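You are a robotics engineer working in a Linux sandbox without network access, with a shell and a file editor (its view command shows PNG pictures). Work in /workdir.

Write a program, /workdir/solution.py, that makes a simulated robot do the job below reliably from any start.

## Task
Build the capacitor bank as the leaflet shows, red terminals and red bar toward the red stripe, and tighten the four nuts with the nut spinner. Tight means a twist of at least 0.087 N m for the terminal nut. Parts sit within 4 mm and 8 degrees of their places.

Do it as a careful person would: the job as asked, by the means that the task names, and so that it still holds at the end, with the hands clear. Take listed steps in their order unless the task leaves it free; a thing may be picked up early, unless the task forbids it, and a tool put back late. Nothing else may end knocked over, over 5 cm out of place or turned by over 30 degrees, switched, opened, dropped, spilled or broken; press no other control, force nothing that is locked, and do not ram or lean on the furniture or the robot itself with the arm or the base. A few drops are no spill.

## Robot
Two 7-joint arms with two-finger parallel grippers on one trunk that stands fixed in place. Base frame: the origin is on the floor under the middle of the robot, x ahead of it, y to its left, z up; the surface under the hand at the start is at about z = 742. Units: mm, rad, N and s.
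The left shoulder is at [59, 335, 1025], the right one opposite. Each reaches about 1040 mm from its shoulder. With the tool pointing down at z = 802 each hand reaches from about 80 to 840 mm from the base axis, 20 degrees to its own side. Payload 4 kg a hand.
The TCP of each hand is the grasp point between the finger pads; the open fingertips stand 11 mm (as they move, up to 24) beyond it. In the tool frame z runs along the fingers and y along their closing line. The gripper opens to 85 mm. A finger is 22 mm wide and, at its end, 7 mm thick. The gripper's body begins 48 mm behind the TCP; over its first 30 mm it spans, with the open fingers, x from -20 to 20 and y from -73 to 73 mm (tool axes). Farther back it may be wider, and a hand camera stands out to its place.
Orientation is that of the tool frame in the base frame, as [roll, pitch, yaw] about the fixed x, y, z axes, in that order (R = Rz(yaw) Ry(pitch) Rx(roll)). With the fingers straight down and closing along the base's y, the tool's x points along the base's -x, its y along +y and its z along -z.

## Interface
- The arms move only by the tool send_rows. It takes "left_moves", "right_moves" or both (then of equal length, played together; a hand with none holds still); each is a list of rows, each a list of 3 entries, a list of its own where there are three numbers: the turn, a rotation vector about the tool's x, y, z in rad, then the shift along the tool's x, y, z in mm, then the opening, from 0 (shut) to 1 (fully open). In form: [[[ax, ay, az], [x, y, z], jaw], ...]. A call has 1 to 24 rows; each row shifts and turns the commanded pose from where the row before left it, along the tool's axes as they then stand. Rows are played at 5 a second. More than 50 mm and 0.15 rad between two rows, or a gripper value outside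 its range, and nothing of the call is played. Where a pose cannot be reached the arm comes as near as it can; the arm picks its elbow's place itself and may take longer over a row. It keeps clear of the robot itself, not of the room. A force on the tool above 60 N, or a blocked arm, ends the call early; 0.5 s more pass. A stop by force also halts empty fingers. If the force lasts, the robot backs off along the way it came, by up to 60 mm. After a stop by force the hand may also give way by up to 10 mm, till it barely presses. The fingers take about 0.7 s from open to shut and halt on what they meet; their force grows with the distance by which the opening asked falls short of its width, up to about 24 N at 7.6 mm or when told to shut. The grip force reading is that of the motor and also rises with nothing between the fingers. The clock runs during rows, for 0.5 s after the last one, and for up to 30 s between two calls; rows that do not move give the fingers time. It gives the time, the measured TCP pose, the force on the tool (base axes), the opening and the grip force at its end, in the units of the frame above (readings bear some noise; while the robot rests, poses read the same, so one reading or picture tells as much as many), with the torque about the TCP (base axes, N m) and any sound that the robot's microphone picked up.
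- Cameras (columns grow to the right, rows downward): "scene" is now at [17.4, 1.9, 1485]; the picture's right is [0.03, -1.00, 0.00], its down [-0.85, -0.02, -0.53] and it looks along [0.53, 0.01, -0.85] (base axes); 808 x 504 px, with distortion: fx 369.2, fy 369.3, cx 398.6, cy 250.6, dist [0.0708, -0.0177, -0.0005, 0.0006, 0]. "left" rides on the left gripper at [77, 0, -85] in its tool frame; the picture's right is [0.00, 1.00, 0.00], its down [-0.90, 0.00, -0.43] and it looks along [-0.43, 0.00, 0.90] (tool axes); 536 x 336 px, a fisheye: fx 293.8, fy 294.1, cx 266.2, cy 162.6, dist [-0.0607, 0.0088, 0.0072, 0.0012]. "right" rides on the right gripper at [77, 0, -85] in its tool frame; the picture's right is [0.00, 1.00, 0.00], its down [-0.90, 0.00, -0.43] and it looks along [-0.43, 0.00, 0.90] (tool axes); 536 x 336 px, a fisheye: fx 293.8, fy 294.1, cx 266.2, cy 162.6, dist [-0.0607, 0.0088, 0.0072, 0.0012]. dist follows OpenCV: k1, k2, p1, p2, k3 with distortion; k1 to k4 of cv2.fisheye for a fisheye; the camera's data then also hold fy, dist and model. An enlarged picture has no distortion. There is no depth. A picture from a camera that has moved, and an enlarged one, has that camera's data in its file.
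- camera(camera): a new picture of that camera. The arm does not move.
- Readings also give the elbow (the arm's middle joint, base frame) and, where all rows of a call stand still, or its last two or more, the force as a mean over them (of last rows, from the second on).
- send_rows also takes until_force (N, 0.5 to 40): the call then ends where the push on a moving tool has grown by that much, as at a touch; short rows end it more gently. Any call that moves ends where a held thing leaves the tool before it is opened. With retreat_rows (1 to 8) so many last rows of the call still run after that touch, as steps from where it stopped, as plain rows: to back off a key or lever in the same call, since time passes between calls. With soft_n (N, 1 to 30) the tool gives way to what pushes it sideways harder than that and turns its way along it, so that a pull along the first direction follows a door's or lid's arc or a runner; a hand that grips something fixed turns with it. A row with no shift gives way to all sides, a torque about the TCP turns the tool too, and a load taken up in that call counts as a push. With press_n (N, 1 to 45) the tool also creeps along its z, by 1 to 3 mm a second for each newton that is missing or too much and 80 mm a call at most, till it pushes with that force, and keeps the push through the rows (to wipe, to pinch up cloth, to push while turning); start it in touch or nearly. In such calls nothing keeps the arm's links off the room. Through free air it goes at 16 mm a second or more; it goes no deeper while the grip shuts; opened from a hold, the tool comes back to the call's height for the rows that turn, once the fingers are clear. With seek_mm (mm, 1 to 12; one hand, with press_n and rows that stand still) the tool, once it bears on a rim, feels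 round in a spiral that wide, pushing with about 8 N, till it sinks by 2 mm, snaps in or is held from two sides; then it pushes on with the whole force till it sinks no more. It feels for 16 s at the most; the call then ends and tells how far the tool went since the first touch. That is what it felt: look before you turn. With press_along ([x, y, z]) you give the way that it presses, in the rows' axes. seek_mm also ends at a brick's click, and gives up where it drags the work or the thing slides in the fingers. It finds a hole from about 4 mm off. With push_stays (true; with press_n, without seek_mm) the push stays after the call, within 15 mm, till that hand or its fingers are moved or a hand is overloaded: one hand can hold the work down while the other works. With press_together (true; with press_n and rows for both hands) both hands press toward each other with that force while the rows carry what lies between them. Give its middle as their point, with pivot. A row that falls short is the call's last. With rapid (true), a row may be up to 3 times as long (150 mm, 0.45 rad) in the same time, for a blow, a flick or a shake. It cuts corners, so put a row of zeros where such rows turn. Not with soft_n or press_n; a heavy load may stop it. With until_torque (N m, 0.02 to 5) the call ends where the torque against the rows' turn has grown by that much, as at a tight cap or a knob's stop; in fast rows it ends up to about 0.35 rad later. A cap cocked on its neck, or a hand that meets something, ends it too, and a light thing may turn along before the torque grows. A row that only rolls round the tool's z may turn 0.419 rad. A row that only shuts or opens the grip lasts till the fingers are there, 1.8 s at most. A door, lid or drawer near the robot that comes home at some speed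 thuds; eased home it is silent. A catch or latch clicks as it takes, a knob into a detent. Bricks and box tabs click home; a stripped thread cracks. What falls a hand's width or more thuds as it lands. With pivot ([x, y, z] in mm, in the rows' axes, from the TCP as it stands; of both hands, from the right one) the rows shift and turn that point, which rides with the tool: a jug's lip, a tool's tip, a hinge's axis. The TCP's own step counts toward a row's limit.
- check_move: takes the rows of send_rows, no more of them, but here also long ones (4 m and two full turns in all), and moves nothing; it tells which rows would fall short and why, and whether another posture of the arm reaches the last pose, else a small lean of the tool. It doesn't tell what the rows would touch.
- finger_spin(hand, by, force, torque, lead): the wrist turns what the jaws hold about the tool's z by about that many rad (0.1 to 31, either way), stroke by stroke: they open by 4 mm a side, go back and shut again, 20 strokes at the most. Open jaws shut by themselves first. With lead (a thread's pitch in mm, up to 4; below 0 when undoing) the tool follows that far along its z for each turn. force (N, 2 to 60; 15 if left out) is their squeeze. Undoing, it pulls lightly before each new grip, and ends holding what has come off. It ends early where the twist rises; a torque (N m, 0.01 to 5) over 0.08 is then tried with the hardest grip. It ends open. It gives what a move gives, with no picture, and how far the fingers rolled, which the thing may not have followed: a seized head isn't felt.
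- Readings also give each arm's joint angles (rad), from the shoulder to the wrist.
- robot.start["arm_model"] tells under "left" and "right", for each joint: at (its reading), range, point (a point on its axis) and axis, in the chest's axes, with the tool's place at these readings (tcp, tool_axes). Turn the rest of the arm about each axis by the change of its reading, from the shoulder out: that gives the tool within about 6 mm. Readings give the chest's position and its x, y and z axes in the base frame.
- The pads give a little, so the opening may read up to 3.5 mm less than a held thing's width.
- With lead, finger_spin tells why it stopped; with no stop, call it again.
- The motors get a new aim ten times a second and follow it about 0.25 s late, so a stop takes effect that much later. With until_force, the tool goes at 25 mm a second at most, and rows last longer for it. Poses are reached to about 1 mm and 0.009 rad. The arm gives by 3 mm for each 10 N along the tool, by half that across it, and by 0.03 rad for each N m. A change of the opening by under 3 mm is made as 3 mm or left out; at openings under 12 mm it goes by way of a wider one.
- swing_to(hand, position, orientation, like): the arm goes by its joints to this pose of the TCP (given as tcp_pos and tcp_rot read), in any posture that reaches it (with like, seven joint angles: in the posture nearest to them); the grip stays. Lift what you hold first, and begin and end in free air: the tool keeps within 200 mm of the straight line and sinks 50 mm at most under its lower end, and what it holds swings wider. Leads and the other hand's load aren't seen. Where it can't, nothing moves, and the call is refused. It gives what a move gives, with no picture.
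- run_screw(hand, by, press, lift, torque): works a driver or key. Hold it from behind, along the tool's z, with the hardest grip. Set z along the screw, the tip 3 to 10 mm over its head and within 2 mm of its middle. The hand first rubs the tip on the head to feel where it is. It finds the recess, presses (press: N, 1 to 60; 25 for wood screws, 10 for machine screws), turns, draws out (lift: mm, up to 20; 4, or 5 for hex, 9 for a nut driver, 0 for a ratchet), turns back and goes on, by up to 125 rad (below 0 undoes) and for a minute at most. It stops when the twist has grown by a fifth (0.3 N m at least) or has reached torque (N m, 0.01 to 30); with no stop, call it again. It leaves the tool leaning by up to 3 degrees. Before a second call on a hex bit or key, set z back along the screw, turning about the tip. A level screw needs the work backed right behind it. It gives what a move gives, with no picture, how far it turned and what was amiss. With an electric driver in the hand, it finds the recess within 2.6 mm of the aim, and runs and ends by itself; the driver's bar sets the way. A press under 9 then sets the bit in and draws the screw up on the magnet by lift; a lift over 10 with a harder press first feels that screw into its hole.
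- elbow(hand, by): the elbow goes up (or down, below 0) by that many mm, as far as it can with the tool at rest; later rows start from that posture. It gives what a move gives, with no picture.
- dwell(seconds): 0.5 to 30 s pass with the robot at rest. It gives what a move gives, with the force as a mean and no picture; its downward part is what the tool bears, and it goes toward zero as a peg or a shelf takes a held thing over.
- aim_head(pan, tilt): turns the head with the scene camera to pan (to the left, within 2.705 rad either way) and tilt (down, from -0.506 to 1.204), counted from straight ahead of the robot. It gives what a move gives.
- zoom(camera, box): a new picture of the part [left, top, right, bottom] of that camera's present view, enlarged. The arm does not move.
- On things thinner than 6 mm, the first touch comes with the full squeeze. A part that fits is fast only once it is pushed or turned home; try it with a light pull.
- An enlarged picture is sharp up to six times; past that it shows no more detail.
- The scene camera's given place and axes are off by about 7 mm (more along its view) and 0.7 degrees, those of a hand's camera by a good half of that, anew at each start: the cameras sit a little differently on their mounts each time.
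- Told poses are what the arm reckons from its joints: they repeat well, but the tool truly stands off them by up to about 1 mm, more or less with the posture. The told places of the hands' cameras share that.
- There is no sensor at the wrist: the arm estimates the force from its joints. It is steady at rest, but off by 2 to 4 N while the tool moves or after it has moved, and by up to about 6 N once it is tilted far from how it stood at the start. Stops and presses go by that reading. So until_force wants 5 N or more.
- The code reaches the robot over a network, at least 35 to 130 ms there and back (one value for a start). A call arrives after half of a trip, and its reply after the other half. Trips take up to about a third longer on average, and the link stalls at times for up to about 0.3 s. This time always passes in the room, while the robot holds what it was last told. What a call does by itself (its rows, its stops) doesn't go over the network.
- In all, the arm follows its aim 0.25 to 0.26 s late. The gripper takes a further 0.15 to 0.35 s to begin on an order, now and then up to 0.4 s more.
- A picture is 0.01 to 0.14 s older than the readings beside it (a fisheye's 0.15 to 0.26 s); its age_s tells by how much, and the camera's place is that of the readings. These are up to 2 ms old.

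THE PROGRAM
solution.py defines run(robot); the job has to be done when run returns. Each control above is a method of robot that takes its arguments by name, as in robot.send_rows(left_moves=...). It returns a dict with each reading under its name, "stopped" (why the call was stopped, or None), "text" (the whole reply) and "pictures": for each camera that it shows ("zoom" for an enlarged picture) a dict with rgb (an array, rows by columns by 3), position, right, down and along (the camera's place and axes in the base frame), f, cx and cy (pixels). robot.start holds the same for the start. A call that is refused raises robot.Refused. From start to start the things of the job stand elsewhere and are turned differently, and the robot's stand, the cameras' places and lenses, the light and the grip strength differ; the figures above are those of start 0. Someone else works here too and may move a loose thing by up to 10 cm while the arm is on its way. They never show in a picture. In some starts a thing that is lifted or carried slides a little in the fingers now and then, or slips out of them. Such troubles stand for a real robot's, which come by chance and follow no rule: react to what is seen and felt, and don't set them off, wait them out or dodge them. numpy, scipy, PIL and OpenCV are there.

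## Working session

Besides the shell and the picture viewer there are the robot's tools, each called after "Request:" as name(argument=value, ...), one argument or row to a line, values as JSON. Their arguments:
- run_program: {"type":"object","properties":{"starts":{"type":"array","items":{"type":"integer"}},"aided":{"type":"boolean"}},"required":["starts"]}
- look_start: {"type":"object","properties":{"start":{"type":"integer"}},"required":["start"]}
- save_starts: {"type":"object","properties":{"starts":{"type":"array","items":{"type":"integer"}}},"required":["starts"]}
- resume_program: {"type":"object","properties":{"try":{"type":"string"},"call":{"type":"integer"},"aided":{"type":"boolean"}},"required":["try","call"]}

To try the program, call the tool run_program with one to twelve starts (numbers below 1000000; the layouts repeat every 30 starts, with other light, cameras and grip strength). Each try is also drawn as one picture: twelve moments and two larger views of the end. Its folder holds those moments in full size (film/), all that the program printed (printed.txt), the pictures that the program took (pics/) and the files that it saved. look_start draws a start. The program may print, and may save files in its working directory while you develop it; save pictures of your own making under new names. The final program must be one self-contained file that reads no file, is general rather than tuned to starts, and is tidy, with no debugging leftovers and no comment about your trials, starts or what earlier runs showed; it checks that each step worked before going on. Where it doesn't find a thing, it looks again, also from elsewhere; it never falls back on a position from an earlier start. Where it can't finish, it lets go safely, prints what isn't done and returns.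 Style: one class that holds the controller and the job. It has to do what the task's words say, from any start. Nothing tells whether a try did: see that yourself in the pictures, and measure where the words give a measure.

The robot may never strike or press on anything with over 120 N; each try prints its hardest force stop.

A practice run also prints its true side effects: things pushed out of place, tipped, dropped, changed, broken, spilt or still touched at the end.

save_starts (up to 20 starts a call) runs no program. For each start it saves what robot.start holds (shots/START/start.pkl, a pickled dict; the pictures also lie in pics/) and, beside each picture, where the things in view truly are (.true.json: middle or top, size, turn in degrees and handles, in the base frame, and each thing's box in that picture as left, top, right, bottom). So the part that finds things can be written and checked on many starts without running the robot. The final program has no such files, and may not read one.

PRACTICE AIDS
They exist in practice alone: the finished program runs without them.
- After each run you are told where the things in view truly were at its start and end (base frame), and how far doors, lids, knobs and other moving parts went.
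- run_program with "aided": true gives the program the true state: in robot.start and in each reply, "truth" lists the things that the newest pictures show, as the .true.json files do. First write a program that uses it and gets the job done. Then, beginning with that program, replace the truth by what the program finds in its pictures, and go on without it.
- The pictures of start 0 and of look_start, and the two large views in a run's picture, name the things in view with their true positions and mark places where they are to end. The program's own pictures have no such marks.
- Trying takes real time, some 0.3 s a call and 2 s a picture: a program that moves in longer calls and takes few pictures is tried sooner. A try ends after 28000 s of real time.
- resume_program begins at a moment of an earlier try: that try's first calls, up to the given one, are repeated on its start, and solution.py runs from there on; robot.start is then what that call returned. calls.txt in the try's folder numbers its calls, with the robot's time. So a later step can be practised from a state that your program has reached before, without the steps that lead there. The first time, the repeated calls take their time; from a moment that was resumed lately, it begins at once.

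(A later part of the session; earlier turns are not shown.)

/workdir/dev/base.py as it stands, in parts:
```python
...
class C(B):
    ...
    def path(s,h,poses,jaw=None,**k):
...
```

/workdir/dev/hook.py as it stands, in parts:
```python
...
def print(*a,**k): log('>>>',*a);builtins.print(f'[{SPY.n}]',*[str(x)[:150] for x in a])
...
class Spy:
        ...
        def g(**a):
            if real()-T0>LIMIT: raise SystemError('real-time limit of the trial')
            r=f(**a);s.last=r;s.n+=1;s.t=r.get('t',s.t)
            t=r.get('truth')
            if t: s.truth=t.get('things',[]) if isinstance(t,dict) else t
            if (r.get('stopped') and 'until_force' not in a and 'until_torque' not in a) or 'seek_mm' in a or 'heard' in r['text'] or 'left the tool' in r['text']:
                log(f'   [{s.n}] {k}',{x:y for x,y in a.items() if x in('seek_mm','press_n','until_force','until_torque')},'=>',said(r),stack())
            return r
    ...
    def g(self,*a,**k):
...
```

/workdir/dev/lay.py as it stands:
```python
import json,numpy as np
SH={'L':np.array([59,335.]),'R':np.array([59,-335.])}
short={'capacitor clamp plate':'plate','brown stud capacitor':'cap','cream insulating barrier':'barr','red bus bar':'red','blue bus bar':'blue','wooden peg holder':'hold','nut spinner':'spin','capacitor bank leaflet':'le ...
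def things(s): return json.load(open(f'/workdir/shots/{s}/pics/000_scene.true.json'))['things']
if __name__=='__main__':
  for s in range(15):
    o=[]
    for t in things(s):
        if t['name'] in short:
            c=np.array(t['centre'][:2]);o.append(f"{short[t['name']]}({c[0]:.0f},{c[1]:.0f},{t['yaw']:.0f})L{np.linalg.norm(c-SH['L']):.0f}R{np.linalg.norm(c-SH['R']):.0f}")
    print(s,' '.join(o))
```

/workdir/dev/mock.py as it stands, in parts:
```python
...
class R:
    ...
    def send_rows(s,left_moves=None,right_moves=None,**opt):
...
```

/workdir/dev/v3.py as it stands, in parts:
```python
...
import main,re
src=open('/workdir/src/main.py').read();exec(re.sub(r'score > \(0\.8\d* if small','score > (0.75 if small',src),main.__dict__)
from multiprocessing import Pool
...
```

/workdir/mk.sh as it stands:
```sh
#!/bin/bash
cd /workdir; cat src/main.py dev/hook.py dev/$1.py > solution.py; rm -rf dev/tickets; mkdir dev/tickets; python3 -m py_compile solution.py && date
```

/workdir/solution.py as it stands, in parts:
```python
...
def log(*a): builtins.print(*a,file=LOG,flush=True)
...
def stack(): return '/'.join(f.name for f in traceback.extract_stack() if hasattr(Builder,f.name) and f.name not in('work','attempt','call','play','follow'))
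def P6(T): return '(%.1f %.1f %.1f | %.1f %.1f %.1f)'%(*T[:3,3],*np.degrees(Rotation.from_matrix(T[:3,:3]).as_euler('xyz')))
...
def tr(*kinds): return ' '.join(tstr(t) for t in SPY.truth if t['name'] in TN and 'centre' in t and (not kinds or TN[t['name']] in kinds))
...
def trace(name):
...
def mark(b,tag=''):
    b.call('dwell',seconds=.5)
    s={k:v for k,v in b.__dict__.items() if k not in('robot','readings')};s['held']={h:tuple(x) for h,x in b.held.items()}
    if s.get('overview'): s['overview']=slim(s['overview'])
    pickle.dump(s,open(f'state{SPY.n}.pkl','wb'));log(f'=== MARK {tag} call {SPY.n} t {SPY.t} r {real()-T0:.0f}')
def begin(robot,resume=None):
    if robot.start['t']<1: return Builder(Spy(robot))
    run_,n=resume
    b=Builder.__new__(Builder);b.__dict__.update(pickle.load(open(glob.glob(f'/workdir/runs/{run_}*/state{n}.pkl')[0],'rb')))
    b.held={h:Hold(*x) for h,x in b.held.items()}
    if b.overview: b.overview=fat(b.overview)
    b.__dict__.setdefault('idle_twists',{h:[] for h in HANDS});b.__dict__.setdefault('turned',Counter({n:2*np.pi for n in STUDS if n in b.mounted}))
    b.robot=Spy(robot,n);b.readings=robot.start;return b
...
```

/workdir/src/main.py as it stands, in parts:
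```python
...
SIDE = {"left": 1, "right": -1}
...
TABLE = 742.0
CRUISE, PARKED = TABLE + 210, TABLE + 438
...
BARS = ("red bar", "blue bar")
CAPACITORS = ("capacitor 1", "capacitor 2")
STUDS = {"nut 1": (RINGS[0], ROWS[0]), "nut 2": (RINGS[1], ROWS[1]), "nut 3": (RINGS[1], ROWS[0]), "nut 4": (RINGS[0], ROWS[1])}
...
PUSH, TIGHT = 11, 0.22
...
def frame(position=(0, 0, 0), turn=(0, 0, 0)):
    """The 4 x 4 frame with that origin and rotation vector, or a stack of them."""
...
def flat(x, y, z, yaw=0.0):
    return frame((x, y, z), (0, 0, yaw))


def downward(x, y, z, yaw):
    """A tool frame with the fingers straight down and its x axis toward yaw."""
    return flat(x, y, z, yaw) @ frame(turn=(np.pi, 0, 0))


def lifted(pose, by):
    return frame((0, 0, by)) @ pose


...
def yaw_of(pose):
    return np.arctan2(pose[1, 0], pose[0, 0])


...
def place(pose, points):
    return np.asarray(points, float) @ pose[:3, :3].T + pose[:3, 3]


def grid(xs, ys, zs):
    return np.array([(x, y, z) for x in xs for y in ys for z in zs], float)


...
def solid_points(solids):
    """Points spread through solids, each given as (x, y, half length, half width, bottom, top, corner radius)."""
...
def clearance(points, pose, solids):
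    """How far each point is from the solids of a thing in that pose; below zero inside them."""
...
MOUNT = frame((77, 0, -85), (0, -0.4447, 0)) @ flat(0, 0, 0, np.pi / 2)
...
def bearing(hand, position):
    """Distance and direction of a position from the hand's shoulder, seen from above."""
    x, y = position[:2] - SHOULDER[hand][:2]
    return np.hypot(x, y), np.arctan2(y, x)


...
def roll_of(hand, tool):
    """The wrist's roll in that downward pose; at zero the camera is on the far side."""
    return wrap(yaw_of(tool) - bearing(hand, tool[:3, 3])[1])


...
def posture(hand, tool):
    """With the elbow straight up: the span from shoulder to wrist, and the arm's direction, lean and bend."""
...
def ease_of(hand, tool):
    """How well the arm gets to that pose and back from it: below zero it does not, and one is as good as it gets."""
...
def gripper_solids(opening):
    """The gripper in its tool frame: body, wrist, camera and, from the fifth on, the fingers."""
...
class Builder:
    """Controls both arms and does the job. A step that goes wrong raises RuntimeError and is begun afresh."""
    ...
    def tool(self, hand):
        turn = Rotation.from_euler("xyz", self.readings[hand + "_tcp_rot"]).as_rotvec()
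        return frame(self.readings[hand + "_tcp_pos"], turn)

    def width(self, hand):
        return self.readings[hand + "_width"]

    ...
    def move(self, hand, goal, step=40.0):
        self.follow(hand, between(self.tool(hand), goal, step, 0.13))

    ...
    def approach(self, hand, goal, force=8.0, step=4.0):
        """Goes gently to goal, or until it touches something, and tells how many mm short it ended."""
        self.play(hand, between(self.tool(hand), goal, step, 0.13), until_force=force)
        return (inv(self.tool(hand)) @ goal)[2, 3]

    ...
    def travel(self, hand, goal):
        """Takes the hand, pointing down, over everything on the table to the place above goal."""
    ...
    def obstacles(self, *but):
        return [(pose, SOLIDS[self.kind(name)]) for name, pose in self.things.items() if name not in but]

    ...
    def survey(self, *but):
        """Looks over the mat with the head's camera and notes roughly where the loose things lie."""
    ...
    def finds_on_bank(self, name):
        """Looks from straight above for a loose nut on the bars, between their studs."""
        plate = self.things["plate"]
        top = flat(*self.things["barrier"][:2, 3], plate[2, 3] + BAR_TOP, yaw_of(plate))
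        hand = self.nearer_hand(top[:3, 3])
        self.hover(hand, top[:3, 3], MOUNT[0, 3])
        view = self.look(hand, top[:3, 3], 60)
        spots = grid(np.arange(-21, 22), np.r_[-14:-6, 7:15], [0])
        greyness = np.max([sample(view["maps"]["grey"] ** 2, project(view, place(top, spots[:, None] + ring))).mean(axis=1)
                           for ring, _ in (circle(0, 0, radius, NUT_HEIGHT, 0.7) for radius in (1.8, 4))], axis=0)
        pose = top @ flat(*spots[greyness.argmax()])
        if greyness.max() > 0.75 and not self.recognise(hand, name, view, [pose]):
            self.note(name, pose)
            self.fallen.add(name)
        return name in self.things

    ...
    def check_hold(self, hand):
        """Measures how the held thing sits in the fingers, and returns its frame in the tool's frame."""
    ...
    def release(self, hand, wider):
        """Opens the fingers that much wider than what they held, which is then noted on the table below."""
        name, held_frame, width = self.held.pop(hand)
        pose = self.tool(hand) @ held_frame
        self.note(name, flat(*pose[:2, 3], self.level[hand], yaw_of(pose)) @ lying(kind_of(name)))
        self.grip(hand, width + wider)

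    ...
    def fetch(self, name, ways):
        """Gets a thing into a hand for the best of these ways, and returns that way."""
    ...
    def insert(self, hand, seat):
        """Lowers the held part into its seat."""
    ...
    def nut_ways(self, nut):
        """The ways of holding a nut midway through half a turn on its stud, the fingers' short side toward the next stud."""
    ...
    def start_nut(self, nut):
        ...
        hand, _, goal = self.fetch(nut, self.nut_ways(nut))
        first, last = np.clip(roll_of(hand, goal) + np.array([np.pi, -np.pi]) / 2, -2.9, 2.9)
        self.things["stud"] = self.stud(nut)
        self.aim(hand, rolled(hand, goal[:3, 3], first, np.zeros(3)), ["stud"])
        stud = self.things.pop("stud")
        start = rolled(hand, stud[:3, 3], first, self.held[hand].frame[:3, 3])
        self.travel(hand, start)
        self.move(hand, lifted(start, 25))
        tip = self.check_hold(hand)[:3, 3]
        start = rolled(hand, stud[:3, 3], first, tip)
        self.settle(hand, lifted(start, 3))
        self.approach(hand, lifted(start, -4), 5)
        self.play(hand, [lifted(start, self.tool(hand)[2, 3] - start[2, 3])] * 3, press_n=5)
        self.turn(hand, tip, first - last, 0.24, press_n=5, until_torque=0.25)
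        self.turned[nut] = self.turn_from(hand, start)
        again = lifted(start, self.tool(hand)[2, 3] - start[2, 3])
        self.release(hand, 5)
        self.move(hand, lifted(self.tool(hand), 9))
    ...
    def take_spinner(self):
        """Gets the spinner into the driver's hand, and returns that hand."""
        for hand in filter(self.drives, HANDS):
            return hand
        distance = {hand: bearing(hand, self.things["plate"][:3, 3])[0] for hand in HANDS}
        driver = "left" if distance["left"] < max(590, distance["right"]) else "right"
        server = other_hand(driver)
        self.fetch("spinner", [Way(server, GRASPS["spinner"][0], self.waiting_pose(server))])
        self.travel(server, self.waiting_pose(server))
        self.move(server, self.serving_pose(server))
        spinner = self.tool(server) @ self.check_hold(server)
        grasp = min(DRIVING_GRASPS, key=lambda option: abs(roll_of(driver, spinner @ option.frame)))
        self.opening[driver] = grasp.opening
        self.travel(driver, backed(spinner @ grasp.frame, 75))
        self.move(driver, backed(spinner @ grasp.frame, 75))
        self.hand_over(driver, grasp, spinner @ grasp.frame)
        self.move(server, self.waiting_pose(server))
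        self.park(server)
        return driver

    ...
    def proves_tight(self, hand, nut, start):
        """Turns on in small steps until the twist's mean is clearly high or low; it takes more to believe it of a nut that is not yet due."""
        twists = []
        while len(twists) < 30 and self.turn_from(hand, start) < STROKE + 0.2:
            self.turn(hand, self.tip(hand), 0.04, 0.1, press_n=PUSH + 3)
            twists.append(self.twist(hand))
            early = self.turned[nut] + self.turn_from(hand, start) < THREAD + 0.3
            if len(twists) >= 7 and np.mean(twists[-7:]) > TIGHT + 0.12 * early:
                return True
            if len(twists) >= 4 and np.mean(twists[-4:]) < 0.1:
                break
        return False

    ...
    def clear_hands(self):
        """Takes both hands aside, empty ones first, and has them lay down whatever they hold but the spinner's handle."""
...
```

```bash
cd /workdir && python3 - <<'E'
s=open('src/main.py').read()
s=s.replace('greyness.max() > 0.75','greyness.max() > 0.68')
s=s.replace('''        tip = self.check_hold(hand)[:3, 3]
        start = rolled''','''        if self.check_hold(hand)[2, 2] > -0.99:
            raise RuntimeError(f"the {nut} sits askew in the fingers")
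        tip = self.held[hand].frame[:3, 3]
        start = rolled''')
s=s.replace('''            if len(twists) >= 7 and np.mean(twists[-7:]) > TIGHT + 0.12 * early:
''','''            if len(twists) >= 7 and np.mean(twists[-7:]) > TIGHT + 0.12 * early:
                print(f"Tightened {nut} with {np.mean(twists[-7:]):.2f} N m.")
''')
open('src/main.py','w').write(s)
E
cd dev; python3 - <<'E'
import lay,numpy as np
for k in range(15):
    t=lay.things(k);g=lambda n:next(x for x in t if n in x['name'])
    p=g('plate');print(k,p['centre'][:2],p['yaw'],'dL',round(np.hypot(p['centre'][0]-59,p['centre'][1]-335)),'dR',round(np.hypot(p['centre'][0]-59,p['centre'][1]+335)),'holder',g('holder')['centre'][:2],'spinner',g('spinner')['centre'][:2],'leaflet',g('leaflet')['centre'][:2])
E
```

```text
0 [458.0, 44.0] -27.0 dL 494 dR 550 holder [579.0, 70.0] spinner [492.0, -218.0] leaflet [806.0, 117.0]
1 [405.0, 76.0] -100.0 dL 432 dR 537 holder [558.0, 3.0] spinner [495.0, -202.0] leaflet [744.0, 23.0]
2 [399.0, 156.0] 94.0 dL 384 dR 597 holder [525.0, 85.0] spinner [334.0, -73.0] leaflet [754.0, 146.0]
3 [543.0, 170.0] 159.0 dL 511 dR 699 holder [468.0, -16.0] spinner [389.0, -275.0] leaflet [794.0, 10.0]
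4 [446.0, 252.0] -111.0 dL 396 dR 703 holder [484.0, -16.0] spinner [421.0, -260.0] leaflet [759.0, 32.0]
5 [401.0, -86.0] -76.0 dL 542 dR 423 holder [634.0, 16.0] spinner [564.0, -356.0] leaflet [857.0, 28.0]
6 [400.0, 38.0] -179.0 dL 452 dR 505 holder [551.0, -10.0] spinner [344.0, -274.0] leaflet [740.0, -6.0]
7 [369.0, 132.0] -5.0 dL 371 dR 561 holder [606.0, -16.0] spinner [516.0, -293.0] leaflet [797.0, -76.0]
8 [314.0, -8.0] 23.0 dL 427 dR 415 holder [563.0, 131.0] spinner [427.0, -228.0] leaflet [763.0, -25.0]
9 [454.0, -51.0] -92.0 dL 552 dR 486 holder [598.0, -23.0] spinner [422.0, -323.0] leaflet [808.0, -116.0]
10 [439.0, -58.0] 91.0 dL 547 dR 470 holder [549.0, -4.0] spinner [501.0, -252.0] leaflet [793.0, 95.0]
11 [476.0, -17.0] -94.0 dL 546 dR 524 holder [577.0, -50.0] spinner [555.0, -195.0] leaflet [828.0, -115.0]
12 [415.0, -80.0] -90.0 dL 547 dR 438 holder [545.0, -58.0] spinner [451.0, -367.0] leaflet [698.0, -187.0]
13 [434.0, 52.0] -93.0 dL 470 dR 539 holder [551.0, 106.0] spinner [506.0, -262.0] leaflet [756.0, 58.0]
14 [315.0, 117.0] -131.0 dL 336 dR 519 holder [576.0, -50.0] spinner [354.0, -350.0] leaflet [760.0, -74.0]
```

```bash
cd /workdir && cat > dev/x14.py <<'E'
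_attempt=Builder.attempt
def attempt(self,trials,step,*a):
    r=_attempt(self,trials,step,*a);mark(self,f'{step.__name__} {a} {r}');return r
Builder.attempt=attempt
for _n in('finds_on_bank','finds_on_peg','find_nut','relocate_nut','lay_aside'): trace(_n)
PLAN=[];FAR=590
_play=Builder.play
def play(self,hand,poses,**o):
    if hand in self.held and not o and PLAN and len(poses)>1 and norm((poses[-1]-self.tool(hand))[:3,3])>15:
        for p in PLAN:
            if p[0]==self.held[hand].name and stack().endswith(p[1]):
                PLAN.remove(p);k=max(1,int(len(poses)*p[2]));_play(self,hand,poses[:k]);w=self.width(hand)
                log(f'[{SPY.n}] PROVOKE',p,P6(self.tool(hand)))
                self.robot.send_rows(**{hand+'_moves':[[[0,0,0],[0,0,0],(w+14)/85]]*4+[[[0,0,0],[0,0,0],0]]*4})
                return _play(self,hand,poses[k:] or poses[-1:])
    return _play(self,hand,poses,**o)
Builder.play=play
def on_edge(b,nut,rng,leaflet):
    hand,grasp,goal=b.fetch(nut,b.nut_ways(nut));log('FETCHED',hand,tr('nut'))
    b.survey(nut,'holder')
    if leaflet:
        L=b.things['leaflet'];spots=[place(flat(*L[:3,3],yaw_of(L)),(x,-16,0)) for x in range(-180,181,15)]
        spots=[s for s in spots if 420<bearing(hand,s)[0]<660 and SIDE[hand]*s[1]>-100]
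    else: spots=[s for s in grid(range(440,680,20),range(-250,330,20),[TABLE]) if 430<bearing(hand,s)[0]<640 and SIDE[hand]*s[1]>-100]
    good=[]
    for s in rng.permutation(spots):
        T=downward(s[0],s[1],TABLE+17,bearing(hand,s)[1]+np.pi+rng.uniform(-.3,.3))@frame(turn=(0,-1.2,0))@frame(-b.held[hand].frame[:3,3])
        if (T@MOUNT)[2,3]<T[2,3]+40: log('camera down');continue
        P=place(T,np.vstack([solid_points(gripper_solids(30)),grid([-50,50],[-50,50],[-250,-300,-350])]))
        if min(clearance(P,*o).min() for o in b.obstacles(nut))>5: good=[T];break
    if not good: log('no place');T=downward(*spots[0][:2],TABLE+150,bearing(hand,spots[0])[1]);b.travel(hand,T);b.move(hand,T);b.release(hand,12);return
    up=lifted(T,CRUISE-T[2,3]);D=downward(*up[:3,3],bearing(hand,up[:3,3])[1]+np.pi)
    D=downward(*up[:3,3],bearing(hand,up[:3,3])[1]+np.clip(roll_of(hand,up@frame(turn=(0,1.2,0))),-2.85,2.85));up=D@frame(turn=(0,-1.2,0));T=lifted(up,T[2,3]-up[2,3])
    b.travel(hand,D);b.move(hand,D);b.move(hand,up);b.move(hand,lifted(T,25));b.approach(hand,T);b.release(hand,12);b.move(hand,up);b.move(hand,D)
    log('PLACED',P6(T))
def run(robot):
    global LIMIT,FAR;LIMIT=3500
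    sys.path.insert(0,'/workdir/dev');import lay
    t=robot.start['truth'];t=t.get('things',[]) if isinstance(t,dict) else t
    pl=lambda ts:np.array(next(x['centre'] for x in ts if 'plate' in x['name'])[:2])
    k=min(range(15),key=lambda s:norm(pl(lay.things(s))-pl(t)));rng=np.random.default_rng(k);log('layout',k)
    try:
        b=begin(robot)
        if not(b.attempt(4,b.prepare) and all(b.attempt(8,b.install,n) for n in CAPACITORS+('barrier',)+BARS)): return
        if k in(9,10):
            FAR=0
            print(b.attempt(4,b.start_nut,'nut 1') and b.attempt(4,b.tighten,'nut 1') and b.attempt(4,b.lay_spinner_back) and b.attempt(2,b.finish))
        elif k<4:
            for i in range(12):
                try: on_edge(b,'nut 1',rng,i%2==k%2)
                except (RuntimeError,robot.Refused) as e: print('edge',e);b.clear_hands()
        else:
            W=['pick/move','sees/travel','sees/travel','sees/travel','start_nut/travel','start_nut/move']
            PLAN[:]=[(n,W[rng.integers(6)],round(rng.uniform(.2,1),2)) for n in STUDS for _ in range(2)];log(PLAN)
            print([b.attempt(6,b.start_nut,n) for n in STUDS])
    except Exception as e: log(traceback.format_exc());print('EXC',repr(e))
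E
./mk.sh x14 && sed -i 's/max(590, distance/max(FAR, distance/' solution.py && grep -c "max(FAR" solution.py
python3 - <<'E'
import sys;sys.path[:0]=['/workdir/src']
from main import *
hand='left';s=np.array([600,100,742.])
for sg in(-1.2,1.2):
    T=downward(s[0],s[1],TABLE+17,bearing(hand,s)[1]+np.pi)@frame(turn=(0,sg,0))
    print(sg,T[:3,2].round(2),(T@MOUNT)[:3,3].round(),posture(hand,T)[0],ease_of(hand,T),place(T,solid_points(gripper_solids(20)))[:,2].min())
    T=downward(s[0],s[1],TABLE+17,bearing(hand,s)[1])@frame(turn=(0,sg,0))
    print(' roll0',sg,T[:3,2].round(2),(T@MOUNT)[:3,3].round(),posture(hand,T)[0],ease_of(hand,T),place(T,solid_points(gripper_solids(20)))[:,2].min())
E
```

```text
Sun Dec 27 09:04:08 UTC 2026
1
-1.2 [ 0.85 -0.37 -0.36] [502. 143. 718.] 338.86627666395674 -1.9789816339744826 692.1959180805235
 roll0 -1.2 [-0.85  0.37 -0.36] [698.  57. 718.] 891.2469430265014 -4.80100695773605 692.1959180805235
1.2 [-0.85  0.37 -0.36] [647.  80. 862.] 891.2469430265015 -4.801006957736052 740.0945445985008
 roll0 1.2 [ 0.85 -0.37 -0.36] [553. 120. 862.] 338.86627666395674 1 740.0945445985008
```

```bash
cd /workdir && python3 - <<'E'
s=open('dev/x14.py').read()
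a=s.index("    good=[]");b=s.index("def run(robot)")
s=s[:a]+'''    good=[]
    for s in rng.permutation(spots):
        yaw=bearing(hand,s)[1]+rng.uniform(-.4,.4)
        T=downward(s[0],s[1],TABLE+15,yaw)@frame(turn=(0,1.2,0))@frame(-b.held[hand].frame[:3,3])
        P=place(T,np.vstack([solid_points(gripper_solids(30)),grid([-55,0,55],[-55,0,55],[-225,-250,-275,-300,-350])]))
        if min(clearance(P,*o).min() for o in b.obstacles(nut))>4 and ease_of(hand,T)>0: good=[T];break
    if not good: log('no place');s=rng.permutation(spots)[0];T=downward(*s[:2],TABLE+170,bearing(hand,s)[1]);b.travel(hand,T);b.release(hand,12);return
    up=lifted(T,CRUISE-T[2,3])@frame((0,0,-40));D=up@frame(turn=(0,-1.2,0))
    b.travel(hand,D);b.move(hand,D);b.move(hand,up);b.move(hand,lifted(T,25));b.approach(hand,T);b.release(hand,12);b.move(hand,up);b.move(hand,D)
    log('PLACED',P6(T))
'''+s[b:]
open('dev/x14.py','w').write(s)
E
./mk.sh x14 && sed -i 's/max(590, distance/max(FAR, distance/' solution.py && python3 -m py_compile solution.py
```

```text
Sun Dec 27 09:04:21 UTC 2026
```

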